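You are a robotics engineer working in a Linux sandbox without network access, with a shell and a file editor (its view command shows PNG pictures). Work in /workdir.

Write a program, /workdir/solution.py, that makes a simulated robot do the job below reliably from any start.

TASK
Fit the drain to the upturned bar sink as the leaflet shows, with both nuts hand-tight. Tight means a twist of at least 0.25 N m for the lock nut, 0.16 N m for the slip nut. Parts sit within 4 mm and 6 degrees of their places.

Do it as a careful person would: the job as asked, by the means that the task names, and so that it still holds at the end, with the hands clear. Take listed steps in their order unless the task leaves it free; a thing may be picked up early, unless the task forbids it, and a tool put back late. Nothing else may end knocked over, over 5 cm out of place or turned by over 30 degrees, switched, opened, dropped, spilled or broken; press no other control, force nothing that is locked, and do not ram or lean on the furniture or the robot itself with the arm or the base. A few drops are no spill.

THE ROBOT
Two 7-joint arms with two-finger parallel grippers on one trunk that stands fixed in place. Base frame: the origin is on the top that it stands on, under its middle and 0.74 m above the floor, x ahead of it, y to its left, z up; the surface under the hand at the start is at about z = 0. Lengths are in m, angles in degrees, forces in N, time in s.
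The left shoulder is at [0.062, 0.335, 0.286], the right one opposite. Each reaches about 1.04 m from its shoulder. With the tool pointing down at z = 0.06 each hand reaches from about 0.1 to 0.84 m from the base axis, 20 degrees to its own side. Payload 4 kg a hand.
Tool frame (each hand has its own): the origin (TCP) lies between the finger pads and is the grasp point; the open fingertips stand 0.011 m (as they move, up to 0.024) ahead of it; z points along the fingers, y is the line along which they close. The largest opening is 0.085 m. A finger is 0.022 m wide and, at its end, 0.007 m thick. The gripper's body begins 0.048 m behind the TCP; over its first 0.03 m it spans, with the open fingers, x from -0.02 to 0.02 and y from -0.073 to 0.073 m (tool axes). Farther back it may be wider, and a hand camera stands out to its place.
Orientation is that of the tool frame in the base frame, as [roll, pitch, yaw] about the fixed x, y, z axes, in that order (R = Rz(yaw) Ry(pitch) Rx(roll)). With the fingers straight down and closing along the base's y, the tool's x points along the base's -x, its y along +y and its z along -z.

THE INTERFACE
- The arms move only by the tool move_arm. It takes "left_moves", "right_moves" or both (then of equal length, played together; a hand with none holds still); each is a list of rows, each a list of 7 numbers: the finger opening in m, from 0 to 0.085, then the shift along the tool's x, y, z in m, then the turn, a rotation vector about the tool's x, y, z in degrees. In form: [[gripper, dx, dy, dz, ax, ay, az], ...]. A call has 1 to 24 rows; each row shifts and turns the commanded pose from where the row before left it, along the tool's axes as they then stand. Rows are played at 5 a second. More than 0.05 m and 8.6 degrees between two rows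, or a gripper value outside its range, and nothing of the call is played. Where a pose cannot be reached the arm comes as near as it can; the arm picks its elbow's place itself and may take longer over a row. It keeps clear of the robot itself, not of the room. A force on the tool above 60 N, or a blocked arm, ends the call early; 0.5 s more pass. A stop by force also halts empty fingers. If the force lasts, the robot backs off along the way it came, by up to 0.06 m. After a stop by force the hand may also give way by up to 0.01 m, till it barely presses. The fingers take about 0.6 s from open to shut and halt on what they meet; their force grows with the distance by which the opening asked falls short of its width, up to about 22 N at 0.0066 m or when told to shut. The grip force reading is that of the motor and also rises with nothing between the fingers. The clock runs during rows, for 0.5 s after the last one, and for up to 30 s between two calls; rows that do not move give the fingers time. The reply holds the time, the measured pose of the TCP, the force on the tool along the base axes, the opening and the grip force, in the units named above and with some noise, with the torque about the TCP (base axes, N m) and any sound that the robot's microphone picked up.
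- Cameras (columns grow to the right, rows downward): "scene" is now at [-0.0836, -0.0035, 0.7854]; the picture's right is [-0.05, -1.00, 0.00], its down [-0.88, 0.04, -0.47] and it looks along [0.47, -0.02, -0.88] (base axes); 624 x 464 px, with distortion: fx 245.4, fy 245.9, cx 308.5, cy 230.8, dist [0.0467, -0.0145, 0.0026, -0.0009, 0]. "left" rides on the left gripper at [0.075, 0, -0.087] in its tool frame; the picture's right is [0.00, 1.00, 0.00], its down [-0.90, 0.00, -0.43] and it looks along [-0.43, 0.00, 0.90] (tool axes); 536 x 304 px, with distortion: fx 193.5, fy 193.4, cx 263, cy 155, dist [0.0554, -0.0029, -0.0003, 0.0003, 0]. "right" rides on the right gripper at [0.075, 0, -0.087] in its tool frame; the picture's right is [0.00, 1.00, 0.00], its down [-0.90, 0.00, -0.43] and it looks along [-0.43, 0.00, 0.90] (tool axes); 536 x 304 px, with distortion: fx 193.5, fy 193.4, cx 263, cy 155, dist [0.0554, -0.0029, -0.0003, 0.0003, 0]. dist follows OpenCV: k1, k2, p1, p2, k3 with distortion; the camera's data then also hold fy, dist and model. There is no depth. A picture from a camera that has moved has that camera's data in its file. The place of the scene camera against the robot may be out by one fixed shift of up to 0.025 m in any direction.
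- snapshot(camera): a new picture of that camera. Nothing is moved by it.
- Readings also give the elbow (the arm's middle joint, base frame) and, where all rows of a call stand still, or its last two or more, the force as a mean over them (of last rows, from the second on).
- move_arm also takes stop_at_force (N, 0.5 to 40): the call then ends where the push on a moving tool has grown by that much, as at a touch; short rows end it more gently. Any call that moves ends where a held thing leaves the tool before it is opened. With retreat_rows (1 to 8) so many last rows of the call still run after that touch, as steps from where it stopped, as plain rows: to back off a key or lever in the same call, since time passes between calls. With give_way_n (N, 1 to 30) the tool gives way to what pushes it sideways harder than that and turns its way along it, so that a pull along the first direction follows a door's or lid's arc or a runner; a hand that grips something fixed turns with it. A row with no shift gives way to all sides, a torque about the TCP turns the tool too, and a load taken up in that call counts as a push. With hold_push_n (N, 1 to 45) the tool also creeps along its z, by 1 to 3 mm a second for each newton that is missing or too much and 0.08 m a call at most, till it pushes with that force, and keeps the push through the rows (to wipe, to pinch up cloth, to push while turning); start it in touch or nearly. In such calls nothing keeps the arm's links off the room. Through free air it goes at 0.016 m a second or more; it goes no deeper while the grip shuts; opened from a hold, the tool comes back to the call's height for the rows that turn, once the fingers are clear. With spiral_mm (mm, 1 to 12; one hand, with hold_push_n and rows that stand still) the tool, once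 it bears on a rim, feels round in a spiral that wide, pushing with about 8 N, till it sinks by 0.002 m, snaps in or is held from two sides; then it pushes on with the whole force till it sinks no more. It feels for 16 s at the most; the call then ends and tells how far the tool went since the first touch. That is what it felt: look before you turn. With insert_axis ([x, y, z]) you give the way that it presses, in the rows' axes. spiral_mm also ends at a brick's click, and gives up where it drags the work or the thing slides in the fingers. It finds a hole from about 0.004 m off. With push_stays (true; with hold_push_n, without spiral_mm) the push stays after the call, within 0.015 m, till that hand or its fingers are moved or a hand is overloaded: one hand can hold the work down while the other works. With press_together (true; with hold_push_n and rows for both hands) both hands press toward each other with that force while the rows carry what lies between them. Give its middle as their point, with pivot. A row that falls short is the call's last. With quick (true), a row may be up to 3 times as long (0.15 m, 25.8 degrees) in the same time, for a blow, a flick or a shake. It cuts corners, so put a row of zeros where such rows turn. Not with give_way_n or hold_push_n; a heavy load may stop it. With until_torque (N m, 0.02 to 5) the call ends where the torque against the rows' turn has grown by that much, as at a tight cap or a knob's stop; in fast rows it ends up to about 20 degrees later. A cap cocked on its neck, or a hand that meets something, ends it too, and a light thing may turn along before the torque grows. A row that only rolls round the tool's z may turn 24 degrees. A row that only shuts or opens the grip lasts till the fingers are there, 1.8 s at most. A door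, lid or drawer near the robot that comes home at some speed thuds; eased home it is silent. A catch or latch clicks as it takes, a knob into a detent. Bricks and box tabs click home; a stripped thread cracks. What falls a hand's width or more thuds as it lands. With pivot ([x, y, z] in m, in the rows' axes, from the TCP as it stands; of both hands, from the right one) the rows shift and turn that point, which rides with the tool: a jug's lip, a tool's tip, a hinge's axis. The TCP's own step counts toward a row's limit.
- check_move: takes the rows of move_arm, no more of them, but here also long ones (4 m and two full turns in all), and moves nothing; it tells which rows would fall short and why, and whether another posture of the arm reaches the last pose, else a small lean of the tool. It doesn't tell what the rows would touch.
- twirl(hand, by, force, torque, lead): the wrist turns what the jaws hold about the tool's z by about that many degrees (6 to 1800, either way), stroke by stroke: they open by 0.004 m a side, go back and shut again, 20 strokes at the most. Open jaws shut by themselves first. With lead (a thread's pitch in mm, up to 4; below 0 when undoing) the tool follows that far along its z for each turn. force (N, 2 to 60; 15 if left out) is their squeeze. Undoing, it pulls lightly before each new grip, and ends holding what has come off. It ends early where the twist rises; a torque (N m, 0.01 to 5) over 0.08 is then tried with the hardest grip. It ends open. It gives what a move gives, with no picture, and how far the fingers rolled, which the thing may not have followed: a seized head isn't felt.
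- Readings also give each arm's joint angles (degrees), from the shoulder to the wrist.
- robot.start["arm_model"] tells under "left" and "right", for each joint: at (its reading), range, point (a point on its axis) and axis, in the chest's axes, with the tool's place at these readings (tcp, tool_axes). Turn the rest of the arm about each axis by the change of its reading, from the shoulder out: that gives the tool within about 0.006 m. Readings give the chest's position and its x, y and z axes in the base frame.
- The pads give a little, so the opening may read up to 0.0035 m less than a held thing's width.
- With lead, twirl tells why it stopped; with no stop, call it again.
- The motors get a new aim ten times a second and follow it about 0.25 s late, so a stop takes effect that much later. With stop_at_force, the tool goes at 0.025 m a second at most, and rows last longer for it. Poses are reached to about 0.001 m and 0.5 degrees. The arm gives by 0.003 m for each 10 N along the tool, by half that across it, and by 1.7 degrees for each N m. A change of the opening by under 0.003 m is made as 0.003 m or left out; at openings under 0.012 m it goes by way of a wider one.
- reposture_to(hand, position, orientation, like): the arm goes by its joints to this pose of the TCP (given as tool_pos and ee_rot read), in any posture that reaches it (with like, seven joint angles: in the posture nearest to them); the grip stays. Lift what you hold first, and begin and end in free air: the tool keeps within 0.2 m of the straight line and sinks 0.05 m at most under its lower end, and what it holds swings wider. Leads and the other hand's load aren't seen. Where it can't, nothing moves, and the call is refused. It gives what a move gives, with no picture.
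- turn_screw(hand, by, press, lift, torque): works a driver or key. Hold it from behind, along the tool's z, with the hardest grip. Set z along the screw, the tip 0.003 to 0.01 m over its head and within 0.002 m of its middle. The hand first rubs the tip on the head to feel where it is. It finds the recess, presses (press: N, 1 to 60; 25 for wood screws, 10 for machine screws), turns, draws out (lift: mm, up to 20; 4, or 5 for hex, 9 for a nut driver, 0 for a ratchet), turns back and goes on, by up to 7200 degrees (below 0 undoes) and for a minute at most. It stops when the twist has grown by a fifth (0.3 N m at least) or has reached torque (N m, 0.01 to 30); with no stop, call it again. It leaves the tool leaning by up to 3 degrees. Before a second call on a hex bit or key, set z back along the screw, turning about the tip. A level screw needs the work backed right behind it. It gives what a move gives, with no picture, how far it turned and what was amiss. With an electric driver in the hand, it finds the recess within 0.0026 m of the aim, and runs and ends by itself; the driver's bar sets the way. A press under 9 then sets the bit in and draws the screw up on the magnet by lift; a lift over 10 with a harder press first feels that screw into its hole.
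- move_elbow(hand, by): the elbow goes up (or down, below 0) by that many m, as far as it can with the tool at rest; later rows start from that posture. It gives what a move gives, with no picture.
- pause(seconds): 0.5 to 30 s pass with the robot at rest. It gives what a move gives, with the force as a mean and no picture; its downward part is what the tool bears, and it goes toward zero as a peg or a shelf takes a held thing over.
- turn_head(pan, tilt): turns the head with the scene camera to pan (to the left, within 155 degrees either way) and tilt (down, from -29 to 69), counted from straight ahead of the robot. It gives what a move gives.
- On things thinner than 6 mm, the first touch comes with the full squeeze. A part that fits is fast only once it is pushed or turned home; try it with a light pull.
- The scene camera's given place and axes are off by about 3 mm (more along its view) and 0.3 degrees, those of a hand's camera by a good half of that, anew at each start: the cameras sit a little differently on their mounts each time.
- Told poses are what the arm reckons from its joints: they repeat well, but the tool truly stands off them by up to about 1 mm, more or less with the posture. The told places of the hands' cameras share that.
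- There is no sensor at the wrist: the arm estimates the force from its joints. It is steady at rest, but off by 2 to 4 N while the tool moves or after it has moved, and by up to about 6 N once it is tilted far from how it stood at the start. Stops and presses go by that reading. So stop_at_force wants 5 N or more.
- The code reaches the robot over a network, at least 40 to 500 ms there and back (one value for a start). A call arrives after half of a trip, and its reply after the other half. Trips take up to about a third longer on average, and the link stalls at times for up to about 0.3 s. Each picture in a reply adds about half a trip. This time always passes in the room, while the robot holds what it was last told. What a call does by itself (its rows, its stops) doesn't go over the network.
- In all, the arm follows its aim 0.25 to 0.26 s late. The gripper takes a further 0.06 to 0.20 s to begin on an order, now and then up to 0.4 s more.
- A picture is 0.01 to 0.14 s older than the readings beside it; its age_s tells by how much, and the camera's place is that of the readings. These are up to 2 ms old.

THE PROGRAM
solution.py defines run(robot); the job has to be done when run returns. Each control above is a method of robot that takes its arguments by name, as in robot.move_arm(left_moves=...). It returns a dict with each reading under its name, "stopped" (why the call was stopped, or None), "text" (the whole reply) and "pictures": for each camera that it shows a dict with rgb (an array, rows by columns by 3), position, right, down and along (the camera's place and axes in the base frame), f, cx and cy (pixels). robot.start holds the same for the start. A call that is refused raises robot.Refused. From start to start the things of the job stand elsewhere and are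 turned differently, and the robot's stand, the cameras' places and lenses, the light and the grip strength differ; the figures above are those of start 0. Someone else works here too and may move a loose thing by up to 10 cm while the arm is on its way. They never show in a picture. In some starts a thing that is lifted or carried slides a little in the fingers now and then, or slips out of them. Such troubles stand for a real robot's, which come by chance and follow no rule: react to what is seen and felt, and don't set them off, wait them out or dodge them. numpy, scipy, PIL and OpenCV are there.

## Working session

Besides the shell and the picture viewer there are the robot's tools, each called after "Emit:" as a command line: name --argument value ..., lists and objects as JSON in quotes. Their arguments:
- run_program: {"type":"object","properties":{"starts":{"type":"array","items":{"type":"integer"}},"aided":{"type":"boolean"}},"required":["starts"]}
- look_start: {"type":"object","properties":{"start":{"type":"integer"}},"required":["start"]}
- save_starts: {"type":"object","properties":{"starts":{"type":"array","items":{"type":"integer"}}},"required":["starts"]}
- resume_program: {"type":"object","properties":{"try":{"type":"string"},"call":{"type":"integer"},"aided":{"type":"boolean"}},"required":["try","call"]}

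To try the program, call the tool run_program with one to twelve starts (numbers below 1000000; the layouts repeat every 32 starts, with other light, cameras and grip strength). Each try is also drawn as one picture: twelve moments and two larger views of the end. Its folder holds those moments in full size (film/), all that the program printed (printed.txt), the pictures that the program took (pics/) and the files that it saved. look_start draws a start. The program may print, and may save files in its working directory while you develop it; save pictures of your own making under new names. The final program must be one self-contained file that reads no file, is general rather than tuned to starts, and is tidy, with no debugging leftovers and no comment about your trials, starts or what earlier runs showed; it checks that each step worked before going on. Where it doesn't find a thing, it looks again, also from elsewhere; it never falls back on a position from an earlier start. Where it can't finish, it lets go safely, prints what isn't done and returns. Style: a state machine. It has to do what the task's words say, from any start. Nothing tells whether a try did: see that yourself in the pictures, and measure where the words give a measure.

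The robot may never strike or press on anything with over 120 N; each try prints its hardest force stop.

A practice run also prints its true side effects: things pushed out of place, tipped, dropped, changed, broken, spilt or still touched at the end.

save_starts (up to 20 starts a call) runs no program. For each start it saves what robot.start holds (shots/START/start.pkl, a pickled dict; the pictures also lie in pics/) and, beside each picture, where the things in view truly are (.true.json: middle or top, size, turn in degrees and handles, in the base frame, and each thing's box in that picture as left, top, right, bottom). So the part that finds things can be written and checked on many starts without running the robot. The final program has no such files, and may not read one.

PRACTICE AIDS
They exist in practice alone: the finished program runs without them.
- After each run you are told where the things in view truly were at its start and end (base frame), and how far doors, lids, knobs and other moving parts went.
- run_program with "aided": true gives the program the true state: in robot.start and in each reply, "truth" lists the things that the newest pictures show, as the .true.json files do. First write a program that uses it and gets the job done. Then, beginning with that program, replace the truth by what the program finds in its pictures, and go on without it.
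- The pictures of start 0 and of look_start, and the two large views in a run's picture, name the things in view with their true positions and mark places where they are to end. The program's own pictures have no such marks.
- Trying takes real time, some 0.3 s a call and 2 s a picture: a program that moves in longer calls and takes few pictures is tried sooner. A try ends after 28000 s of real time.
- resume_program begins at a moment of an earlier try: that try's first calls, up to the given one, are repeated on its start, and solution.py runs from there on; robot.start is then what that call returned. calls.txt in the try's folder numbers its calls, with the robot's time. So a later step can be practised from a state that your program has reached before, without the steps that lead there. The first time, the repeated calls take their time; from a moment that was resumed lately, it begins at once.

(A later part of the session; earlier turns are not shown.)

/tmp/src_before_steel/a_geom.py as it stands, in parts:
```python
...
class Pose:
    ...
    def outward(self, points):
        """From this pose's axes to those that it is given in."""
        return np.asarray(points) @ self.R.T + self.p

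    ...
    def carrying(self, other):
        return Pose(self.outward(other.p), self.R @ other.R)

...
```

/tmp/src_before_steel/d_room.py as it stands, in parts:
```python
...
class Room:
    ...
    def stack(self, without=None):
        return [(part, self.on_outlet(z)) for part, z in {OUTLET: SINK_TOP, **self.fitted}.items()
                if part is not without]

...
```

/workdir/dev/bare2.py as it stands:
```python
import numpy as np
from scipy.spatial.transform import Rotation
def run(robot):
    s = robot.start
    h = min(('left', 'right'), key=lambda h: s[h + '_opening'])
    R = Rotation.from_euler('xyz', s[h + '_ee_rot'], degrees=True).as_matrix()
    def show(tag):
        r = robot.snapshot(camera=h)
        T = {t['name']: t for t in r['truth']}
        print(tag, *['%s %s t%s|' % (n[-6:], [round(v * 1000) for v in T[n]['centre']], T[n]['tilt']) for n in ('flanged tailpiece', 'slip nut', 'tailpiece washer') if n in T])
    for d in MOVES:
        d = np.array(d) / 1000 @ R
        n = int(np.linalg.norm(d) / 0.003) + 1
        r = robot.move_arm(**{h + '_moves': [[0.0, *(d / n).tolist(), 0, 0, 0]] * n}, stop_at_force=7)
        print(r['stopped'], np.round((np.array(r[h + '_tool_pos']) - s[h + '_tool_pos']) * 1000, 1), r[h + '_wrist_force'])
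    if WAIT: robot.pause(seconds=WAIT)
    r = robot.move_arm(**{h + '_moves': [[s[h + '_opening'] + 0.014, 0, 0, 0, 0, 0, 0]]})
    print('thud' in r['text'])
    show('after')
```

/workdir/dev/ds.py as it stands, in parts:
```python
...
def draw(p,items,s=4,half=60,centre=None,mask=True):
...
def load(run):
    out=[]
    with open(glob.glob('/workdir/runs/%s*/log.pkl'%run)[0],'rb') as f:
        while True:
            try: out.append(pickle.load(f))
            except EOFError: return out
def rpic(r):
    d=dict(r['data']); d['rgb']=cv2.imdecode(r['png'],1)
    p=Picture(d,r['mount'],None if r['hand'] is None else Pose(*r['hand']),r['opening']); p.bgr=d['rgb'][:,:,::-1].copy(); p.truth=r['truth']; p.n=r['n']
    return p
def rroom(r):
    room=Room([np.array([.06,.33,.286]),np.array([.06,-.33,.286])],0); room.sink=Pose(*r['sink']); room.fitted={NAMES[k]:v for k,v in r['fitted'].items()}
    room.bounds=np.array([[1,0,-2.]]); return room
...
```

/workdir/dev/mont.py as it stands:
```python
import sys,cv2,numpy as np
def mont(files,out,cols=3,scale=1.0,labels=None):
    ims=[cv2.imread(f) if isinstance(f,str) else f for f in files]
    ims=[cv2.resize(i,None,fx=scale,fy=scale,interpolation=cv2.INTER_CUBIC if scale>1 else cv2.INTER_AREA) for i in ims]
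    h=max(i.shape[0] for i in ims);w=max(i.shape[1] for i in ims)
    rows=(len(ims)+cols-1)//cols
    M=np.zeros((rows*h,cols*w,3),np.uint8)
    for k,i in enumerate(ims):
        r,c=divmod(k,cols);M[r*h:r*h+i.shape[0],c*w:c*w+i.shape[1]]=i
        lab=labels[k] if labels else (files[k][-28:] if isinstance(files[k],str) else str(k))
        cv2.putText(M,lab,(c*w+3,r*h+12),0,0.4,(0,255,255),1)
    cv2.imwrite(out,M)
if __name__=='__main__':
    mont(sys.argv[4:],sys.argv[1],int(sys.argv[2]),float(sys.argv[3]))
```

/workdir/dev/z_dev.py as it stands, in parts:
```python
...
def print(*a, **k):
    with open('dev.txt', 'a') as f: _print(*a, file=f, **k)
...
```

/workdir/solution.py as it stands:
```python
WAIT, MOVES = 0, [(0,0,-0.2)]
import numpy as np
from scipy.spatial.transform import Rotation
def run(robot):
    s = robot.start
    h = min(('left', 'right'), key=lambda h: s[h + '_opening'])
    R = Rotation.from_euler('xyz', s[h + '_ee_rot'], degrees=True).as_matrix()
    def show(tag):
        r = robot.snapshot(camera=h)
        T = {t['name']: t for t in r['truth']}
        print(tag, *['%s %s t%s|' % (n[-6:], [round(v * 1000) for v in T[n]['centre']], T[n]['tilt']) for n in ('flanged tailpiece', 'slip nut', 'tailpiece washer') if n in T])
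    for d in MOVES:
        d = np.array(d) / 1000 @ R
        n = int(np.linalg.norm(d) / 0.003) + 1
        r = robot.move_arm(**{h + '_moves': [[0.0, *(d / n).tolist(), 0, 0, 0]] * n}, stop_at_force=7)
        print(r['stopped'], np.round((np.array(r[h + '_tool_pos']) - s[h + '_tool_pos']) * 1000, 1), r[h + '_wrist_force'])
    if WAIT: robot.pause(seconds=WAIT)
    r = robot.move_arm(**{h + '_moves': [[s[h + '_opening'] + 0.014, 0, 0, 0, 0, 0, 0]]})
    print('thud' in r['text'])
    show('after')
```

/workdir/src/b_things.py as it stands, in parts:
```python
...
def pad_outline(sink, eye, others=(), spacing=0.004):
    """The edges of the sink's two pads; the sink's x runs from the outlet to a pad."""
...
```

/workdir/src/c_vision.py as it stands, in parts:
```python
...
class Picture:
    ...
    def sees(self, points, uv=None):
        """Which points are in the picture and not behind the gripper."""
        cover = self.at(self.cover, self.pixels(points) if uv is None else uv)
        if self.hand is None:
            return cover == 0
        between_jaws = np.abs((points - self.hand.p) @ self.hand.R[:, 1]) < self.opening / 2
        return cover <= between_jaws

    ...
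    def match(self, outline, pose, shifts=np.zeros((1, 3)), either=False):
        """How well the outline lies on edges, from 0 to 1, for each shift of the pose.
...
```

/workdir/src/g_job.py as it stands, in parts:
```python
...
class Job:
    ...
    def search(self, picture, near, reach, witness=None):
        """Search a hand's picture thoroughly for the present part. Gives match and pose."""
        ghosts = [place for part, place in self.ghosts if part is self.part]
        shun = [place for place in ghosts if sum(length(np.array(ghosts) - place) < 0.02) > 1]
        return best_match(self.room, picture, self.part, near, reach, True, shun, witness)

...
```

```bash
cd /workdir && for d in runs/053_start*; do echo "$d"; awk '/== place \[slip nut\]/{f=1;n=0} f&&/feel_toward|fit_held|locate_sink|travel|>>/{print substr($0,1,150)} /== check \[slip nut\]/{if(f)exit}' $d/dev.txt | tail -n 5; done
```

```text
runs/053_start50
    345 fit_held kept at [310.4, -78.3, 296.0] tilt 0 err [0.4, 0.6, 0.5] (true tilt 0)
    345 locate_sink True [309.4, -78.2] yaw 90.1 err [-0.6, 0.8]
    348 left feel_toward False left [-0.1, -0.8, -0.5] F [2.0, 1.9, -0.5] foot 0.1985
     >> 349 move_arm ['heard: thud']
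     >> 350 move_arm ['heard: thud']
runs/053_start51
    325 left travel [ 0.363 -0.025  0.321] yaw -105 lean 40 q [19, 15, -7, 100, -42, 63, 98]
    326 fit_held kept at [361.4, -31.5, 296.1] tilt 1 err [0.3, -1.6, -0.4] (true tilt 0)
    326 locate_sink True [360.8, -32.2] yaw 89.9 err [0.8, -2.2]
    329 left feel_toward False left [-0.4, -1.5, -0.7] F [3.3, -0.9, 0.6] foot 0.1987
runs/053_start53
    327 fit_held kept at [360.6, -30.3, 295.5] tilt 0 err [0.6, -0.3, 0.0] (true tilt 0)
    327 locate_sink False [361.3, -29.6] yaw 89.8
    332 right travel [ 0.225 -0.616  0.38 ] yaw -60 lean 0 q [-56, 2, 4, 91, 0, 87, 1]
    337 left travel [ 0.431 -0.25   0.067] yaw 0 lean 40 q [71, 60, -6, 70, 58, 54, -110]
    338 left feel_toward False left [-1.3, -0.1, 0.3] F [0.6, 1.0, 3.1] foot 0.0007
runs/053_start54
    407 left travel [ 0.362 -0.023  0.321] yaw -105 lean 40 q [18, 15, -8, 101, -42, 64, 99]
    408 fit_held kept at [359.7, -29.1, 296.3] tilt 0 err [-0.3, -0.1, -0.2] (true tilt 0)
    408 locate_sink True [360.1, -30.0] yaw 90.1 err [0.1, -0.0]
    411 left feel_toward False left [0.3, 0.2, 0.0] F [-0.6, -0.5, 2.2] foot 0.1980
runs/053_start55
    392 right feel_toward False left [-0.2, -0.4, -0.1] F [-0.8, 1.9, -0.5]
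    401 left travel [0.277 0.455 0.38 ] yaw 30 lean 0 q [-26, -9, 3, 101, 1, 88, -1]
    407 right travel [ 0.653 -0.122  0.084] yaw 120 lean -57 q [49, 68, 13, 61, 45, 74, 56]
    408 right feel_toward False left [0.2, 0.2, -0.2] F [-1.7, -0.7, -1.4] foot 0.0347
     >> 410 move_arm ['the right wrist leant on something, up to 5 N']
runs/053_start57
     >> 365 move_arm ['stopped in row 11 (left hand): the force on the tool changed by as much as was asked; the commanded pose now l']
    365 left feel_toward True left [-0.3, 0.6, -58.8] F [-1.2, -1.7, 0.7] foot 0.2568
    367 fit_held kept at [359.1, -30.0, 286.5] tilt 0 err [0.1, -1.0, -0.0] (true tilt 7)
    367 locate_sink True [359.4, -30.4] yaw 89.9 err [-0.6, -0.4]
    371 left feel_toward False left [-0.6, -0.8, 0.1] F [0.2, -0.9, 2.6] foot 0.1979
runs/053_start58
    344 right travel [ 0.353 -0.032  0.321] yaw 15 lean 40 q [45, -1, -22, 119, 46, 45, -81]
    345 fit_held kept at [360.1, -30.4, 296.0] tilt 0 err [1.1, 0.6, 0.5] (true tilt 1)
    345 locate_sink False [359.8, -30.1] yaw 89.8
    354 right travel [ 0.588 -0.069  0.067] yaw 90 lean 40 q [-1, 53, -13, 88, -45, 44, 117]
    355 right feel_toward False left [0.2, 0.1, 0.2] F [1.0, 2.9, -1.8] foot 0.0008
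runs/053_start59
    352 left travel [0.277 0.455 0.38 ] yaw 30 lean 0 q [-17, -9, 10, 101, 2, 88, -2]
    358 right travel [ 0.353 -0.081  0.321] yaw 0 lean 40 q [54, -1, -14, 119, 46, 55, -94]
    359 fit_held kept at [360.3, -80.9, 296.2] tilt 0 err [1.3, 0.1, -0.3] (true tilt 1)
    359 locate_sink True [360.4, -80.3] yaw 90.1 err [0.4, -0.3]
    362 right feel_toward False left [1.0, 1.0, -1.1] F [-1.0, -0.7, 0.8] foot 0.1991
runs/053_start60
    571 right travel [ 0.355 -0.029  0.322] yaw 0 lean 40 q [89, 5, 19, 113, 45, 56, -95]
    572 fit_held kept at [361.6, -29.6, 296.0] tilt 0 err [-0.4, 0.4, 0.5] (true tilt 0)
    572 locate_sink True [362.1, -28.7] yaw 90.3 err [2.1, 1.3]
    575 right feel_toward False left [0.5, -0.4, -0.8] F [0.7, -1.1, 1.7] foot 0.1988
runs/053_start61
    305 left travel [ 0.363 -0.024  0.32 ] yaw -105 lean 40 q [10, 16, -18, 100, -40, 62, 96]
    306 fit_held kept at [360.7, -30.8, 295.4] tilt 0 err [-0.3, 0.2, -0.1] (true tilt 0)
    306 locate_sink True [361.3, -31.0] yaw 90.0 err [1.3, -1.0]
    310 left feel_toward False left [-1.0, -0.5, -1.1] F [-1.3, -0.3, 1.0] foot 0.1991
     >> 311 move_arm ['heard: thud']
runs/053_start62
    363 right travel [ 0.353 -0.034  0.322] yaw 15 lean 40 q [34, -1, -32, 119, 45, 44, -79]
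    364 fit_held kept at [359.5, -32.9, 296.6] tilt 0 err [-1.5, 0.1, -0.9] (true tilt 0)
    364 locate_sink False [359.2, -32.2] yaw 90.0
    372 right travel [ 0.434 -0.256  0.068] yaw 60 lean 40 q [-20, 38, 0, 136, -93, 39, 171]
    373 right feel_toward False left [-0.8, -0.4, -0.3] F [0.7, 1.0, -0.6] foot 0.0013
runs/053_start64
    332 right travel [ 0.353 -0.028  0.321] yaw 0 lean 40 q [86, 5, 14, 113, 45, 57, -95]
    333 fit_held kept at [360.0, -28.7, 296.1] tilt 0 err [0.0, 0.3, 0.6] (true tilt 0)
    333 locate_sink True [360.5, -28.7] yaw 89.8 err [0.5, 0.3]
    337 right feel_toward False left [1.0, -0.6, -1.0] F [0.8, 1.9, -2.1] foot 0.1990
```

```bash
cd /workdir && for s in 55 58; do echo $s; grep -n -B6 -A1 "thud" runs/053_start$s/dev.txt | cut -c1-160 | tail -n 24; done; grep -n -B6 "310 move\|311 move" runs/049_start48/dev.txt | cut -c1-160 | tail -n 9
```

```text
55
200-    351 right travel [ 0.352 -0.032  0.321] yaw 15 lean 40 q [58, -1, -9, 119, 45, 45, -80]
201-    352 fit_held kept at [359.1, -30.0, 295.7] tilt 0 err [-0.8, -1.0, -0.8] (true tilt 1)
202-    352 locate_sink False [359.7, -29.6] yaw 89.6
203-Setback: the sink does not show under the hand.
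204-== recover [slip nut] call 352 t=688
205-== set_aside [slip nut] call 353 t=690
206:     >> 357 move_arm ['heard: thud', 'stopped in row 17 (right hand): the held thing left the tool; the commanded pose is now the measured one']
207-Setback: the slip nut slipped out of the jaws.
--
258-    433 right grasp opening 0.0572 force 26.6 held [-11.0, 0.0, 23.7] slant 40
259-== place [slip nut] call 435 t=848
260-    439 right travel [ 0.358 -0.036  0.321] yaw 75 lean 40 q [7, -1, -15, 119, -47, 46, 82]
261-    440 fit_held kept at [359.6, -29.9, 296.1] tilt 0 err [-0.4, 0.1, -0.4] (true tilt 0)
262-    440 locate_sink True [358.6, -29.8] yaw 89.6 err [-1.4, 0.2]
263-    443 right feel_toward False left [0.0, 1.0, -0.5] F [-0.5, 0.6, -0.3] foot 0.1985
264:     >> 445 move_arm ['heard: thud']
265-== check [slip nut] call 445 t=870
58
216-    379 right grasp opening 0.0578 force 27.4 held [-10.6, 0.0, 24.0] slant 40
217-== place [slip nut] call 381 t=631
218-    386 right travel [ 0.359 -0.037  0.321] yaw 90 lean 40 q [12, 5, -6, 113, -46, 58, 96]
219-    387 fit_held kept at [358.8, -31.2, 296.0] tilt 0 err [-0.2, -0.2, -0.5] (true tilt 0)
220-    387 locate_sink True [359.6, -29.8] yaw 89.9 err [-0.4, 0.2]
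221-    390 right feel_toward False left [0.0, 1.8, -0.3] F [1.5, 2.9, -1.2] foot 0.1983
222:     >> 392 move_arm ['heard: thud']
223-== check [slip nut] call 392 t=650
```

```bash
cd /workdir && (echo "WAIT, MOVES = 0, [(0,0,-11)]"; cat dev/bare2.py) > solution.py
```

```text
(no output)
```

Emit:
resume_program --try "053_start61" --call 310 --aided true

```text
start 61: the program ran to its end; ended at 542 s after 3 calls; force stops 0; side effects: none; picture: runs/066_start61/film.png
truly, at the start (base frame, m): rubber gasket middle [0.313, 0.391, 0.02], turned -119.0 degrees; friction ring middle [0.247, 0.273, 0.019], turned -119.0 degrees; lock shell middle [0.229, -0.286, 0.021], turned -101.0 degrees; tailpiece washer middle [0.43, -0.45, 0.006], turned -74.0 degrees; flanged tailpiece middle [0.401, -0.311, 0.038], turned -8.0 degrees; lock nut middle [0.519, -0.282, 0.005], turned -59.0 degrees; slip nut middle [0.287, -0.42, 0.008], turned 66.0 degrees; bar sink middle [0.36, -0.03, 0.097], turned -90.0 degrees; sink clip carton middle [0.68, -0.51, 0.04], turned -97.0 degrees
truly, at the end (base frame, m): rubber gasket middle [0.36, -0.031, 0.129], turned -130.0 degrees; friction ring middle [0.36, -0.031, 0.131], turned -115.0 degrees; lock shell middle [0.361, -0.031, 0.153], turned -103.0 degrees; tailpiece washer middle [0.361, -0.031, 0.196], turned -75.0 degrees; flanged tailpiece middle [0.362, -0.031, 0.233], turned -8.0 degrees; lock nut middle [0.361, -0.031, 0.178], turned -48.0 degrees; slip nut middle [0.361, -0.031, 0.199], turned 82.0 degrees; bar sink middle [0.361, -0.031, 0.097], turned -90.0 degrees; seal rest middle [0.28, 0.332, 0.009], turned -119.0 degrees
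stopped in row 4 (left hand): the force on the tool changed by as much as was asked; the commanded pose now lies on the row's line, as far along as the tool got [-1.2  0.  -7.7] [-4.3, -0.4, 2.5]
False
after lpiece [362, -31, 233] t0| ip nut [361, -31, 199] t0| washer [361, -31, 196] t0|
```

```bash
cd /workdir/dev && cat ds.py | head -70; sed -n 1,250p ../src/c_vision.py
```

```text
import sys,glob,json,re,os,time,cv2,numpy as np
sys.path.insert(0,'/workdir/dev')
from mont import mont
src=''.join(open(f).read() for f in sorted(glob.glob('/workdir/src/[a-z]_*.py')))
exec(compile(src,'sol','exec'))
A0=np.column_stack([[0,1,0],[-0.9026,0,-0.4307],[-0.4307,0,0.9026]])
NAMES={p.name:p for p in PARTS}; NAMES['flanged tailpiece']=TAILPIECE
def pic(f,opening=0.085,mount=np.zeros(6)):
    d=json.load(open(f.replace('.png','.json'))); d['rgb']=cv2.imread(f)[:,:,::-1].copy()
    hand=None
    if 'scene' not in f:
        R=np.column_stack([d[k] for k in('right','down','along')])@A0.T
        hand=Pose(np.array(d['position'])-R@CAMERA,R)
    p=Picture(d,mount,hand,opening); p.bgr=d['rgb'][:,:,::-1].copy(); p.f=f
    return p
def truth(k):
    T={}
    for c in('scene','left','right'):
        for t in json.load(open('/workdir/shots/%d/pics/000_%s.true.json'%(k%32,c)))['things']: T[t['name']]=t
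    return T
def draw(p,items,s=4,half=60,centre=None,mask=True):
    im=cv2.resize(p.bgr,None,fx=s,fy=s,interpolation=cv2.INTER_CUBIC)
    if mask:
        for c in cv2.findContours(cv2.resize((p.cover==0).astype(np.uint8),None,fx=s,fy=s,interpolation=0),cv2.RETR_LIST,cv2.CHAIN_APPROX_NONE)[0]: cv2.polylines(im,[c],True,(255,255,0),1)
    U=[]
    for o,pose in items:
        uv,n=p.trace(o,pose);U.append(uv)
        for a,b in zip((uv+.5)*s-.5,n):
            cv2.circle(im,tuple(int(v*16) for v in a),14,(0,255,0),-1,cv2.LINE_AA,4)
    if centre is None:
        U=np.vstack(U);centre=(U.min(0)+U.max(0))/2
    if half is None: return im
    return cv2.getRectSubPix(im,(int(2*half*s),int(2*half*s)),tuple(float(v) for v in np.array(centre)*s))
import pickle
def load(run):
    out=[]
    with open(glob.glob('/workdir/runs/%s*/log.pkl'%run)[0],'rb') as f:
        while True:
            try: out.append(pickle.load(f))
            except EOFError: return out
def rpic(r):
    d=dict(r['data']); d['rgb']=cv2.imdecode(r['png'],1)
    p=Picture(d,r['mount'],None if r['hand'] is None else Pose(*r['hand']),r['opening']); p.bgr=d['rgb'][:,:,::-1].copy(); p.truth=r['truth']; p.n=r['n']
    return p
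def rroom(r):
    room=Room([np.array([.06,.33,.286]),np.array([.06,-.33,.286])],0); room.sink=Pose(*r['sink']); room.fitted={NAMES[k]:v for k,v in r['fitted'].items()}
    room.bounds=np.array([[1,0,-2.]]); return room
def tpose(r,part):
    t=r['truth'].get(part.name)
    return t and Pose(np.array(t['centre'])-part.height/2*UP,np.eye(3))
def crop(p,point,half=50,s=4):
    return draw(p,[],s,half,p.pixels(np.array(point)),False)

def checked(run,r):
    if r['state'] not in('check','confirm') or r['hand'] is None: return None
    if int(run[:3])>=23 and r['state']=='check' and r['fitted']: return NAMES[list(r['fitted'])[-1]]
    return r['part'] and NAMES[r['part']]
RUNS=sorted(os.path.basename(os.path.dirname(f)) for f in glob.glob('/workdir/runs/*/log.pkl'))
# ---------------------------------------------------------------------------- pictures

TABLE_COLOUR = np.array([1.25, 1.0, 0.74], np.float32)     # where grey has equal channels


class Picture:
    """A colour-balanced picture and its camera. mount corrects the camera's told place."""

    def __init__(self, data, mount, hand=None, opening=None):
        self.told = Pose(np.array(data["position"], float),
                         np.column_stack([data[k] for k in ("right", "down", "along")]))
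        self.focal = np.array([data["f"], data.get("fy", data["f"])])
        self.middle = np.array([data["cx"], data["cy"]])
        self.lens = np.array(data.get("dist", np.zeros(5)), float)
        self.hand, self.opening = hand, opening
        self.remount(mount)
        self.size = np.array(data["rgb"].shape[1::-1])
        self.cover = np.zeros(data["rgb"].shape[:2], np.uint8)      # 1 gripper, 2 border
        if hand is not None:
            for block in gripper_blocks(opening):
                corners = self.pixels(hand.outward(block), clip=False).round().astype(np.int32)
                cv2.fillConvexPoly(self.cover, cv2.convexHull(corners), 1)
            self.cover = cv2.dilate(self.cover, np.ones((5, 5), np.uint8))
        self.cover = np.pad(self.cover[3:-3, 3:-3], 3, constant_values=2)
        self.balance(data["rgb"].astype(np.float32) + 1)
        self.slopes = {}

    def remount(self, mount):
        self.camera = self.told.carrying(Pose(mount[:3], turn(mount[3:])))

    def balance(self, rgb):
        """Scale the colours by the table's, and note where the bare table shows."""
        soft = cv2.blur(rgb, (3, 3))
        red, blue = np.log(soft[..., 0] / soft[..., 1]), np.log(soft[..., 2] / soft[..., 1])
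        brown = (red > 0.1) & (red < 0.45) & (blue < -0.15) & (blue > -0.55) & (soft[..., 1] > 45)
        table = np.median(soft[brown], axis=0) if brown.mean() > 0.02 else 115 * TABLE_COLOUR
        self.colour = rgb * (TABLE_COLOUR / table)
        self.table = ((np.abs(red - np.log(table[0] / table[1])) < 0.075)
                      & (np.abs(blue - np.log(table[2] / table[1])) < 0.12)
                      & (np.abs(np.log(soft[..., 1] / table[1])) < 0.45))

    def pixels(self, points, clip=True):
        local = self.camera.inward(points)
        depth = np.maximum(local[..., 2], 1e-3)
        x, y = local[..., 0] / depth, local[..., 1] / depth
        r2 = np.minimum(x * x + y * y, 3.0)
        k1, k2, p1, p2, k3 = self.lens
        scale = 1 + r2 * (k1 + r2 * (k2 + r2 * k3)) + 2 * (p1 * y + p2 * x) * (r2 < 3)
        uv = np.stack([x * scale + p2 * r2, y * scale + p1 * r2], -1) * self.focal + self.middle
        return np.clip(uv, 0, self.size - 1) if clip else uv

    def at(self, image, uv):
        index = (uv + 0.5).astype(np.intp)
        return image[index[..., 1], index[..., 0]]

    def sees(self, points, uv=None):
        """Which points are in the picture and not behind the gripper."""
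        cover = self.at(self.cover, self.pixels(points) if uv is None else uv)
        if self.hand is None:
            return cover == 0
        between_jaws = np.abs((points - self.hand.p) @ self.hand.R[:, 1]) < self.opening / 2
        return cover <= between_jaws

    def shows_table(self, points):
        """Whether bare table shows where these points would be."""
        return np.mean(self.sees(points) & self.at(self.table, self.pixels(points))) > 0.8

    def bare(self, strict):
        """Where the table shows in whole patches; with strict, not printed card of its colour."""
        bare, size = self.table & (self.cover == 0), 5
        if strict:
            shade = cv2.GaussianBlur(np.log(self.colour[..., 1]), (0, 0), 1.0)
            bare &= np.hypot(*np.gradient(shade)) < 0.06
            size = 11 if self.hand is None else 25
        return cv2.morphologyEx(bare.astype(np.uint8), cv2.MORPH_OPEN, np.ones((size, size), np.uint8)) > 0

    def ground(self, z, step):
        """Points on the level z, one for each step x step pixels."""
        uv = np.mgrid[2:self.size[0] - 2:step, 2:self.size[1] - 2:step].reshape(2, -1).T
        uv = uv[self.at(self.cover, uv) == 0]
        matrix = np.array([[self.focal[0], 0, self.middle[0]], [0, self.focal[1], self.middle[1]],
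                           [0, 0, 1]])
        flat = cv2.undistortPoints(uv[:, None].astype(float), matrix, self.lens)[:, 0]
        rays = np.column_stack([flat, np.ones(len(flat))]) @ self.camera.R.T
        rays = rays[unit(rays)[:, 2] < -0.3]
        return self.camera.p + rays * ((z - self.camera.p[2]) / rays[:, 2:])

    def tinted(self, tint):
        return self.colour @ np.array(TINTS[tint][0], np.float32)

    def slope(self, tint):
        """Per pixel, the way in which the tint falls off: a vector of length 0 to 1."""
        if tint not in self.slopes:
            field = cv2.GaussianBlur(np.maximum(self.tinted(tint), TINTS[tint][1]), (0, 0), 0.8)
            fall = -np.dstack(np.gradient(field)[::-1])
            weak = 0.05 if tint in ("bright", "dark", "light") else 0.02
            self.slopes[tint] = fall / np.hypot(length(fall), weak)[..., None]
        return self.slopes[tint]

    def trace(self, outline, pose):
        """An outline's pixels, and its normals toward the weaker tint."""
        uv, along, across = (self.pixels(pose.outward(outline.points + 1e-4 * step), clip=False)
                             for step in (0, outline.tangents, outline.falls))
        normals = unit(along - uv) @ np.array([[0.0, 1.0], [-1.0, 0.0]])
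        return uv, normals * np.sign(np.sum(normals * (across - uv), axis=1))[:, None]

    def amid_table(self, outline, pose):
        """Whether bare table shows along most of an outline."""
        uv, normals = self.trace(outline.only(outline.free & self.sees(pose.outward(outline.points))), pose)
        return self.at(self.table, np.clip(uv + 4 * normals, 0, self.size - 1)).sum() > 0.6 * len(uv)

    def match(self, outline, pose, shifts=np.zeros((1, 3)), either=False):
        """How well the outline lies on edges, from 0 to 1, for each shift of the pose.

        With either, a border against the background may be darker or brighter."""
        if len(outline.points) < 8:
            return np.zeros(len(shifts))
        points = pose.outward(outline.points) + shifts[:, None]
        uv, normals = self.pixels(points), self.trace(outline, pose)[1]
        agree = np.zeros(uv.shape[:2])
        for name, own in ((outline.tint, outline.free), ("light", ~outline.free)):
            agree[:, own] = np.sum(self.at(self.slope(name), uv[:, own]) * normals[own], axis=-1)
        agree = np.where(outline.free & either, np.abs(agree), agree)
        seen = self.sees(points, uv)
        return np.sum(agree * seen, axis=1) / np.maximum(seen.sum(axis=1), 0.5 * len(normals))

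    def edges(self, outline, pose, reach, either=False):
        """The edges within reach pixels of an outline: model points, pixels and normals."""
        outline = outline.only(self.sees(pose.outward(outline.points)))
        uv, normals = self.trace(outline, pose)
        steps = np.arange(-reach - 1, reach + 1.1, 0.5)
        line = uv[:, None] + steps[:, None] * normals[:, None]
        values = np.where(outline.free[:, None], *(
            ndimage.map_coordinates(cv2.GaussianBlur(self.tinted(name), (0, 0), 0.6),
                                    [line[..., 1], line[..., 0]], order=1)
            for name in (outline.tint, "light")))
        fall, steps = values[:, :-2] - values[:, 2:], steps[1:-1]
        fall = np.where((outline.free & either)[:, None], np.abs(fall), fall)
        peaks = (fall[:, 1:-1] >= fall[:, :-2]) & (fall[:, 1:-1] > fall[:, 2:]) & (fall[:, 1:-1] > 0.025)
        merit = peaks * np.sqrt(np.abs(fall[:, 1:-1])) / (1 + (steps[1:-1] / reach) ** 2)
        best, found = merit.argmax(axis=1) + 1, peaks.any(axis=1)
        before, top, after = (fall[np.arange(len(uv)), best + k] for k in (-1, 0, 1))
        offset = steps[best] + 0.25 * (before - after) / np.minimum(before - 2 * top + after, -1e-9)
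        return outline.points[found], (uv + offset[:, None] * normals)[found], normals[found]


def solve(misses, x, spread):
    """Robust least squares on misses in pixels, with a prior of that spread about zero."""
    for _ in range(4):
        miss = misses(x)
        slopes = np.column_stack([(misses(x + step) - miss) * 100 for step in np.diag(spread / 100)])
        weighted = slopes.T / (1 + (miss / 0.6) ** 2)
        x = x - spread * np.linalg.solve(weighted @ slopes + 2 * np.eye(len(x)),
                                         weighted @ miss + 2 * x / spread)
    return x


def edge_misses(picture, pose, edges):
    points, uv, normals = edges
    return np.sum((picture.pixels(pose.outward(points), clip=False) - uv) * normals, axis=1)


def nudged(pose, x, axes=np.eye(3), pivot=np.zeros(3)):
    """The pose shifted by x[:3] and turned by x[3:] along axes, about a point of its own."""
    R = turn(axes @ x[3:]) @ pose.R
    return Pose(pose.outward(pivot) + axes @ x[:3] - R @ pivot, R)


def fit(picture, outline_at, guess, spread, axes=np.eye(3), pivot=np.zeros(3), either=False):
    """Draw a pose onto the edges in a picture. Gives its match and the pose."""
    x, spread, pose = np.zeros(6), np.maximum(spread, 1e-6), guess
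    for reach in (3, 2, 1.5):
        edges = picture.edges(outline_at(pose), pose, reach, either)
        x = solve(lambda x: edge_misses(picture, nudged(guess, x, axes, pivot), edges), x, spread)
        pose = nudged(guess, x, axes, pivot)
    return picture.match(outline_at(pose), pose, either=either)[0], pose


def fit_part(picture, part, guess, spread, others=(), axes=np.eye(3), either=False):
    return fit(picture, lambda pose: part_outline(part, pose, picture.camera.p, others, 0.002),
               guess, spread, axes, part.height / 2 * UP, either)


def misfit(picture, part, pose):
    """The mean distance of a part's outline from the edges, in pixels: a finer test than a match."""
    outline = part_outline(part, pose, picture.camera.p, (), 0.002)
    misses = np.abs(edge_misses(picture, pose, picture.edges(outline, pose, 3)))
    return 2 - np.sum(np.maximum(2 - misses, 0)) / max(picture.sees(pose.outward(outline.points)).sum(), 1)


def fit_sink(picture, guess, others=()):
    return fit(picture, lambda pose: pad_outline(pose, picture.camera.p, others), guess,
               (0.03, 0.03, 0, 0, 0, 10))


def search_sink(picture):
    """Where in a picture the sink's top is most likely to be."""
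    cell, half = 0.004, 28
    x, y = np.mgrid[-0.2:1.0:cell, -0.8:0.8:cell]
    level = np.dstack([x, y, np.full_like(x, SINK_TOP)])
    uv = picture.pixels(level).astype(np.float32)
    flat = cv2.remap(np.minimum(picture.tinted("bright"), 1.6), uv[..., 0], uv[..., 1],
                     cv2.INTER_LINEAR)
    flat[~picture.sees(level)] = 1.0
    offsets = np.dstack(np.mgrid[-half:half + 1, -half:half + 1]) * cell
    best = (-np.inf, None)
    for yaw in range(0, 180, 5):
        out, along = np.abs(offsets @ heading(yaw)[:2]), np.abs(offsets @ heading(yaw + 90)[:2])
        pads = (out > PAD_SPAN[0]) & (out < PAD_SPAN[1]) & (along < PAD_HALF)
        steel = ~pads & (np.maximum(out, along) < 0.108) & (length(offsets) > 0.06)
        dark, bright, square = (cv2.filter2D(image, -1, (mask / mask.sum()).astype(np.float32))
                                for image, mask in ((flat, pads), (flat, steel), (flat ** 2, steel)))
        merit = bright - dark - np.sqrt(np.maximum(square - bright ** 2, 0))
        peak = np.unravel_index(merit.argmax(), merit.shape)
        if merit[peak] > best[0]:
            best = (merit[peak], Pose(level[peak], turn(yaw * UP)))
    return best[1]


def lying(part, middle, axis):
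    """The pose of a part with this axis that rests on the level of middle, below that point."""
    R = frame_along(axis)
    rise = np.max(-(part.profile[:, 1] - part.height / 2) * axis[2]
                  + part.profile[:, 0] * length(axis[:2]))
    return Pose(middle + rise * UP - part.height / 2 * axis, R)


def search_part(picture, part, axis, spots):
    """The best few of the spots for a part that rests there with this axis: match and pose."""
    if not len(spots):
        return []
    either = spots[0, 2] >= SINK_TOP - 0.001
    tiles = (picture.pixels(spots) // 64) @ [1, 100]
    merit = np.zeros(len(spots))
    for tile in np.unique(tiles):
        here = np.flatnonzero(tiles == tile)
        middle = spots[here].mean(axis=0)
        pose = lying(part, middle, axis)
        outline = part_outline(part, pose, picture.camera.p, (), part.radius / 4.5)
        merit[here] = picture.match(outline, pose, spots[here] - middle, either)
    poses = []
    while len(poses) < 6 and merit.max() > 0.28:
        best = spots[merit.argmax()]
        poses.append((merit.max(), lying(part, best, axis)))
        merit[length(spots - best) < 0.015] = 0
    return poses
```

```bash
cd /workdir/dev && cat > t.py <<'EOF'
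from ds import *
ims=[]
for run,n in (('053_start53',327),('053_start58',345),('053_start59',359),('053_start61',306)):
    r=[r for r in load(run) if r['n']==n][0]
    p=rpic(r); room=rroom(r); held=p.hand.carrying(Pose(*r['held']))
    o=pad_outline(room.sink,p.camera.p,room.stack()+[(SLIP_NUT,held)])
    print(run,p.match(o,room.sink),p.sees(room.sink.outward(o.points)).mean(), len(o.points))
    ims.append(draw(p,[(o,room.sink)],2,None))
cv2.imwrite('m.png',cv2.resize(np.vstack([np.hstack(ims[:2]),np.hstack(ims[2:])]),None,fx=.65,fy=.65,interpolation=cv2.INTER_AREA))
EOF
python t.py
```

```text
053_start53 [0.64326078] 0.3333333333333333 129
053_start58 [0.51976025] 0.2713178294573643 129
053_start59 [0.88452493] 0.4573643410852713 129
053_start61 [0.9761733] 0.6771653543307087 127
```

View /workdir/dev/m.png

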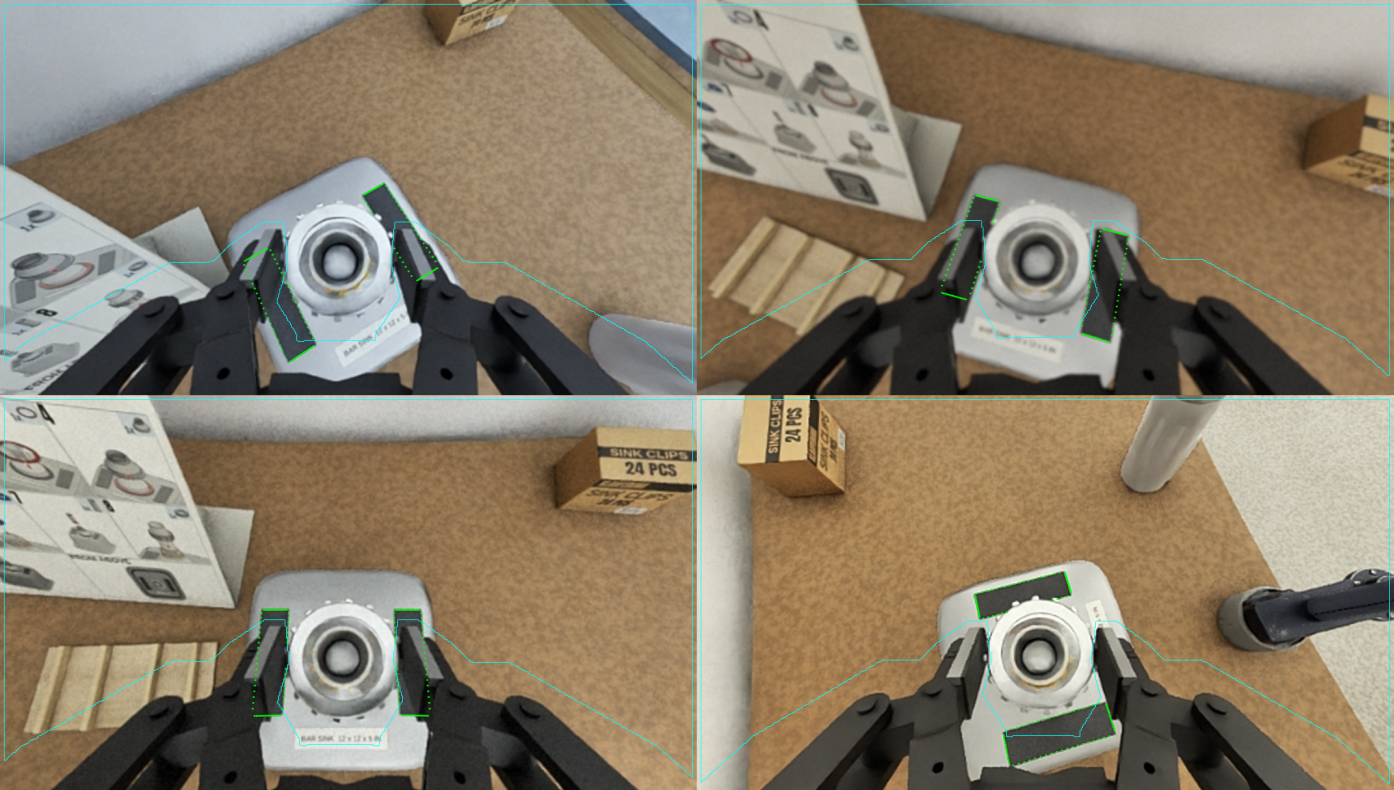

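```bash
cd /workdir && cat > dev/t.py <<'EOF'
import glob,re,os,collections
C=collections.Counter()
for f in sorted(glob.glob('/workdir/runs/*/dev.txt')):
    L=open(f).read().split('\n'); run=f.split('/')[-2]
    part=None
    for i,l in enumerate(L):
        m=re.match(r'== (\w+) \[(.*)\]',l)
        if m:
            if part and m.group(1)=='check' and last is not None:
                th=any('thud' in x for x in L[last:i])
                foot=re.search(r'foot ([\d.]+)',L[last])
                key=(part, foot and ('%.3f'%(round(float(foot.group(1))/0.004)*0.004)) if part=='slip nut' else '')
                C[key,'n']+=1; C[key,'thud']+=th
                if th: print(run,part,L[last][-60:])
            part=m.group(2) if m.group(1)=='place' else None; last=None
        elif 'feel_toward' in l: last=i
for k in sorted({k for k,_ in C},key=str): print(k,C[k,'n'],C[k,'thud'])
EOF
python dev/t.py
```

```text
049_start48 slip nut  False left [0.2, -0.1, 1.0] F [-1.1, -1.4, 2.4] foot 0.2094
053_start50 slip nut False left [-0.1, -0.8, -0.5] F [2.0, 1.9, -0.5] foot 0.1985
053_start55 slip nut  False left [0.0, 1.0, -0.5] F [-0.5, 0.6, -0.3] foot 0.1985
053_start58 slip nut d False left [0.0, 1.8, -0.3] F [1.5, 2.9, -1.2] foot 0.1983
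053_start61 slip nut alse left [-1.0, -0.5, -1.1] F [-1.3, -0.3, 1.0] foot 0.1991
('friction ring', '') 63 0
('lock nut', '') 60 0
('lock shell', '') 63 0
('rubber gasket', '') 66 0
('slip nut', '0.196') 1 0
('slip nut', '0.200') 15 4
('slip nut', '0.204') 15 0
('slip nut', '0.208') 24 1
('slip nut', '0.212') 3 0
('slip nut', '0.216') 1 0
('tailpiece washer', '') 62 0
('tailpiece', '') 61 0
```

```bash
cd /workdir && echo 0 > dev/counter && (cat <<'EOF'
K = int(open('/workdir/dev/counter').read()); open('/workdir/dev/counter', 'w').write(str(K + 1))
OFF = [(0.8, 0), (-1.3, 0), (-4, 0.7), (-2.6, 2.4), (-2.6, -1.2), (0, -1)][K % 6]
WAIT, MOVES = 0, [(*OFF, 0)] + [(0, 0, -11)] * (K >= 6)
print(K, MOVES)
EOF
cat dev/bare2.py) | sed 's/print(r\[.stopped.\],/print(bool(r["stopped"]),/' > solution.py
```

```text
(no output)
```

Emit:
resume_program --try "053_start61" --call 310 --aided true

```text
start 61: the program ran to its end; ended at 541 s after 3 calls; force stops 0; side effects: none; picture: runs/067_start61/film.png
truly, at the start (base frame, m): rubber gasket middle [0.313, 0.391, 0.02], turned -119.0 degrees; friction ring middle [0.247, 0.273, 0.019], turned -119.0 degrees; lock shell middle [0.229, -0.286, 0.021], turned -101.0 degrees; tailpiece washer middle [0.43, -0.45, 0.006], turned -74.0 degrees; flanged tailpiece middle [0.401, -0.311, 0.038], turned -8.0 degrees; lock nut middle [0.519, -0.282, 0.005], turned -59.0 degrees; slip nut middle [0.287, -0.42, 0.008], turned 66.0 degrees; bar sink middle [0.36, -0.03, 0.097], turned -90.0 degrees; sink clip carton middle [0.68, -0.51, 0.04], turned -97.0 degrees
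truly, at the end (base frame, m): rubber gasket middle [0.359, -0.031, 0.129], turned -130.0 degrees; friction ring middle [0.359, -0.03, 0.131], turned -115.0 degrees; lock shell middle [0.36, -0.03, 0.153], turned -103.0 degrees; tailpiece washer middle [0.361, -0.03, 0.196], turned -75.0 degrees; flanged tailpiece middle [0.36, -0.03, 0.233], turned -7.0 degrees; lock nut middle [0.36, -0.03, 0.178], turned -48.0 degrees; slip nut middle [0.36, -0.03, 0.199], turned 80.0 degrees; bar sink middle [0.36, -0.03, 0.097], turned -90.0 degrees; seal rest middle [0.28, 0.332, 0.009], turned -119.0 degrees
0 [(0.8, 0, 0)]
False [ 0.  -0.1  0.1] [-1.4, -0.1, 0.8]
False
after lpiece [360, -30, 233] t0| ip nut [360, -30, 199] t0| washer [361, -30, 196] t0|
```

Emit:
resume_program --try "053_start61" --call 310 --aided true

```text
start 61: the program ran to its end; ended at 541 s after 3 calls; force stops 0; side effects: none; picture: runs/068_start61/film.png
truly, at the start (base frame, m): rubber gasket middle [0.313, 0.391, 0.02], turned -119.0 degrees; friction ring middle [0.247, 0.273, 0.019], turned -119.0 degrees; lock shell middle [0.229, -0.286, 0.021], turned -101.0 degrees; tailpiece washer middle [0.43, -0.45, 0.006], turned -74.0 degrees; flanged tailpiece middle [0.401, -0.311, 0.038], turned -8.0 degrees; lock nut middle [0.519, -0.282, 0.005], turned -59.0 degrees; slip nut middle [0.287, -0.42, 0.008], turned 66.0 degrees; bar sink middle [0.36, -0.03, 0.097], turned -90.0 degrees; sink clip carton middle [0.68, -0.51, 0.04], turned -97.0 degrees
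truly, at the end (base frame, m): rubber gasket middle [0.359, -0.031, 0.129], turned -130.0 degrees; friction ring middle [0.359, -0.03, 0.131], turned -115.0 degrees; lock shell middle [0.36, -0.03, 0.153], turned -103.0 degrees; tailpiece washer middle [0.36, -0.03, 0.196], turned -76.0 degrees; flanged tailpiece middle [0.36, -0.03, 0.233], turned -8.0 degrees; lock nut middle [0.36, -0.03, 0.178], turned -48.0 degrees; slip nut middle [0.36, -0.03, 0.199], turned 82.0 degrees; bar sink middle [0.36, -0.03, 0.097], turned -90.0 degrees; seal rest middle [0.28, 0.332, 0.009], turned -119.0 degrees
1 [(-1.3, 0, 0)]
False [-1.3  0.  -0.5] [-1.4, 1.1, 1.1]
False
after lpiece [360, -30, 233] t0| ip nut [360, -30, 199] t0| washer [360, -30, 196] t0|
```

Emit:
resume_program --try "053_start61" --call 310 --aided true

```text
start 61: the program ran to its end; ended at 541 s after 3 calls; force stops 0; side effects: none; picture: runs/069_start61/film.png
truly, at the start (base frame, m): rubber gasket middle [0.313, 0.391, 0.02], turned -119.0 degrees; friction ring middle [0.247, 0.273, 0.019], turned -119.0 degrees; lock shell middle [0.229, -0.286, 0.021], turned -101.0 degrees; tailpiece washer middle [0.43, -0.45, 0.006], turned -74.0 degrees; flanged tailpiece middle [0.401, -0.311, 0.038], turned -8.0 degrees; lock nut middle [0.519, -0.282, 0.005], turned -59.0 degrees; slip nut middle [0.287, -0.42, 0.008], turned 66.0 degrees; bar sink middle [0.36, -0.03, 0.097], turned -90.0 degrees; sink clip carton middle [0.68, -0.51, 0.04], turned -97.0 degrees
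truly, at the end (base frame, m): rubber gasket middle [0.359, -0.031, 0.129], turned -130.0 degrees; friction ring middle [0.359, -0.03, 0.131], turned -115.0 degrees; lock shell middle [0.36, -0.03, 0.153], turned -103.0 degrees; tailpiece washer middle [0.36, -0.03, 0.196], turned -79.0 degrees; flanged tailpiece middle [0.359, -0.03, 0.233], turned -8.0 degrees; lock nut middle [0.36, -0.03, 0.178], turned -48.0 degrees; slip nut middle [0.36, -0.03, 0.199], turned 79.0 degrees; bar sink middle [0.36, -0.03, 0.097], turned -90.0 degrees; seal rest middle [0.28, 0.332, 0.009], turned -119.0 degrees
2 [(-4, 0.7, 0)]
False [-4.2  1.  -0.5] [-0.4, -0.4, 0.3]
False
after lpiece [359, -30, 233] t0| ip nut [360, -30, 199] t0| washer [360, -30, 196] t0|
```

Emit:
resume_program --try "053_start61" --call 310 --aided true

```text
start 61: the program ran to its end; ended at 541 s after 3 calls; force stops 0; side effects: none; picture: runs/070_start61/film.png
truly, at the start (base frame, m): rubber gasket middle [0.313, 0.391, 0.02], turned -119.0 degrees; friction ring middle [0.247, 0.273, 0.019], turned -119.0 degrees; lock shell middle [0.229, -0.286, 0.021], turned -101.0 degrees; tailpiece washer middle [0.43, -0.45, 0.006], turned -74.0 degrees; flanged tailpiece middle [0.401, -0.311, 0.038], turned -8.0 degrees; lock nut middle [0.519, -0.282, 0.005], turned -59.0 degrees; slip nut middle [0.287, -0.42, 0.008], turned 66.0 degrees; bar sink middle [0.36, -0.03, 0.097], turned -90.0 degrees; sink clip carton middle [0.68, -0.51, 0.04], turned -97.0 degrees
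truly, at the end (base frame, m): rubber gasket middle [0.359, -0.031, 0.129], turned -130.0 degrees; friction ring middle [0.359, -0.03, 0.131], turned -115.0 degrees; lock shell middle [0.36, -0.03, 0.153], turned -103.0 degrees; tailpiece washer middle [0.36, -0.03, 0.196], turned -77.0 degrees; flanged tailpiece middle [0.36, -0.03, 0.233], turned -13.0 degrees; lock nut middle [0.36, -0.03, 0.178], turned -48.0 degrees; slip nut middle [0.36, -0.03, 0.199], turned 80.0 degrees; bar sink middle [0.36, -0.03, 0.097], turned -90.0 degrees; seal rest middle [0.28, 0.332, 0.009], turned -119.0 degrees
3 [(-2.6, 2.4, 0)]
False [-3.   2.1 -0.5] [-1.0, -0.3, -0.3]
False
after lpiece [360, -30, 233] t0| ip nut [360, -30, 199] t0| washer [360, -30, 196] t0|
```

Emit:
resume_program --try "053_start61" --call 310 --aided true

```text
start 61: the program ran to its end; ended at 541 s after 3 calls; force stops 0; side effects: none; picture: runs/071_start61/film.png
truly, at the start (base frame, m): rubber gasket middle [0.313, 0.391, 0.02], turned -119.0 degrees; friction ring middle [0.247, 0.273, 0.019], turned -119.0 degrees; lock shell middle [0.229, -0.286, 0.021], turned -101.0 degrees; tailpiece washer middle [0.43, -0.45, 0.006], turned -74.0 degrees; flanged tailpiece middle [0.401, -0.311, 0.038], turned -8.0 degrees; lock nut middle [0.519, -0.282, 0.005], turned -59.0 degrees; slip nut middle [0.287, -0.42, 0.008], turned 66.0 degrees; bar sink middle [0.36, -0.03, 0.097], turned -90.0 degrees; sink clip carton middle [0.68, -0.51, 0.04], turned -97.0 degrees
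truly, at the end (base frame, m): rubber gasket middle [0.359, -0.031, 0.129], turned -130.0 degrees; friction ring middle [0.359, -0.03, 0.131], turned -115.0 degrees; lock shell middle [0.36, -0.03, 0.153], turned -103.0 degrees; tailpiece washer middle [0.36, -0.03, 0.196], turned -75.0 degrees; flanged tailpiece middle [0.36, -0.03, 0.233], turned -9.0 degrees; lock nut middle [0.36, -0.03, 0.178], turned -48.0 degrees; slip nut middle [0.36, -0.03, 0.199], turned 82.0 degrees; bar sink middle [0.36, -0.03, 0.097], turned -90.0 degrees; seal rest middle [0.28, 0.332, 0.009], turned -119.0 degrees
4 [(-2.6, -1.2, 0)]
False [-2.3 -1.  -0.5] [-1.6, 0.9, 1.8]
False
after lpiece [360, -30, 233] t0| ip nut [360, -30, 199] t0| washer [360, -30, 196] t0|
```

Emit:
resume_program --try "053_start61" --call 310 --aided true

```text
start 61: the program ran to its end; ended at 541 s after 3 calls; force stops 0; side effects: none; picture: runs/072_start61/film.png
truly, at the start (base frame, m): rubber gasket middle [0.313, 0.391, 0.02], turned -119.0 degrees; friction ring middle [0.247, 0.273, 0.019], turned -119.0 degrees; lock shell middle [0.229, -0.286, 0.021], turned -101.0 degrees; tailpiece washer middle [0.43, -0.45, 0.006], turned -74.0 degrees; flanged tailpiece middle [0.401, -0.311, 0.038], turned -8.0 degrees; lock nut middle [0.519, -0.282, 0.005], turned -59.0 degrees; slip nut middle [0.287, -0.42, 0.008], turned 66.0 degrees; bar sink middle [0.36, -0.03, 0.097], turned -90.0 degrees; sink clip carton middle [0.68, -0.51, 0.04], turned -97.0 degrees
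truly, at the end (base frame, m): rubber gasket middle [0.359, -0.031, 0.129], turned -130.0 degrees; friction ring middle [0.359, -0.031, 0.131], turned -115.0 degrees; lock shell middle [0.36, -0.03, 0.153], turned -103.0 degrees; tailpiece washer middle [0.36, -0.031, 0.196], turned -79.0 degrees; flanged tailpiece middle [0.36, -0.03, 0.233], turned -15.0 degrees; lock nut middle [0.36, -0.03, 0.178], turned -48.0 degrees; slip nut middle [0.36, -0.03, 0.199], turned 61.0 degrees; bar sink middle [0.36, -0.03, 0.097], turned -90.0 degrees; seal rest middle [0.28, 0.332, 0.009], turned -119.0 degrees
5 [(0, -1, 0)]
False [-0.1 -1.  -0.1] [-1.9, 1.0, 1.4]
False
after lpiece [360, -30, 233] t0| ip nut [360, -30, 199] t0| washer [360, -31, 196] t0|
```

```bash
cd /workdir && echo 0 > dev/counter && (cat <<'EOF'
K = int(open('/workdir/dev/counter').read()); open('/workdir/dev/counter', 'w').write(str(K + 1))
OFF = [(0, 0), (-1.3, 0), (-3.5, 0.7), (-2.6, 2.0), (-2.6, -1.0), (0, -1)][K % 6]
WAIT, MOVES = 0, [(*OFF, 25), (0, 0, -25)]
print(K, MOVES)
EOF
cat dev/bare2.py) | sed 's/print(r\[.stopped.\],/print(bool(r["stopped"]),/' > solution.py
```

```text
(no output)
```

Emit:
resume_program --try "053_start61" --call 310 --aided true

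```text
start 61: the program ran to its end; ended at 545 s after 4 calls; force stops 0; side effects: none; picture: runs/073_start61/film.png
truly, at the start (base frame, m): rubber gasket middle [0.313, 0.391, 0.02], turned -119.0 degrees; friction ring middle [0.247, 0.273, 0.019], turned -119.0 degrees; lock shell middle [0.229, -0.286, 0.021], turned -101.0 degrees; tailpiece washer middle [0.43, -0.45, 0.006], turned -74.0 degrees; flanged tailpiece middle [0.401, -0.311, 0.038], turned -8.0 degrees; lock nut middle [0.519, -0.282, 0.005], turned -59.0 degrees; slip nut middle [0.287, -0.42, 0.008], turned 66.0 degrees; bar sink middle [0.36, -0.03, 0.097], turned -90.0 degrees; sink clip carton middle [0.68, -0.51, 0.04], turned -97.0 degrees
truly, at the end (base frame, m): rubber gasket middle [0.359, -0.031, 0.129], turned -130.0 degrees; friction ring middle [0.359, -0.03, 0.131], turned -115.0 degrees; lock shell middle [0.36, -0.03, 0.153], turned -103.0 degrees; tailpiece washer middle [0.361, -0.03, 0.196], turned -72.0 degrees; flanged tailpiece middle [0.36, -0.03, 0.233], turned -8.0 degrees; lock nut middle [0.36, -0.03, 0.178], turned -48.0 degrees; slip nut middle [0.36, -0.03, 0.199], turned 97.0 degrees; bar sink middle [0.36, -0.03, 0.097], turned -90.0 degrees; seal rest middle [0.28, 0.332, 0.009], turned -119.0 degrees
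0 [(0, 0, 25), (0, 0, -25)]
False [-0.4  0.  25.1] [-1.0, 1.8, -0.8]
False [ 0.3 -0.1 -0.5] [-1.5, 0.5, -0.2]
False
after lpiece [360, -30, 233] t0| ip nut [360, -30, 199] t0| washer [361, -30, 196] t0|
```

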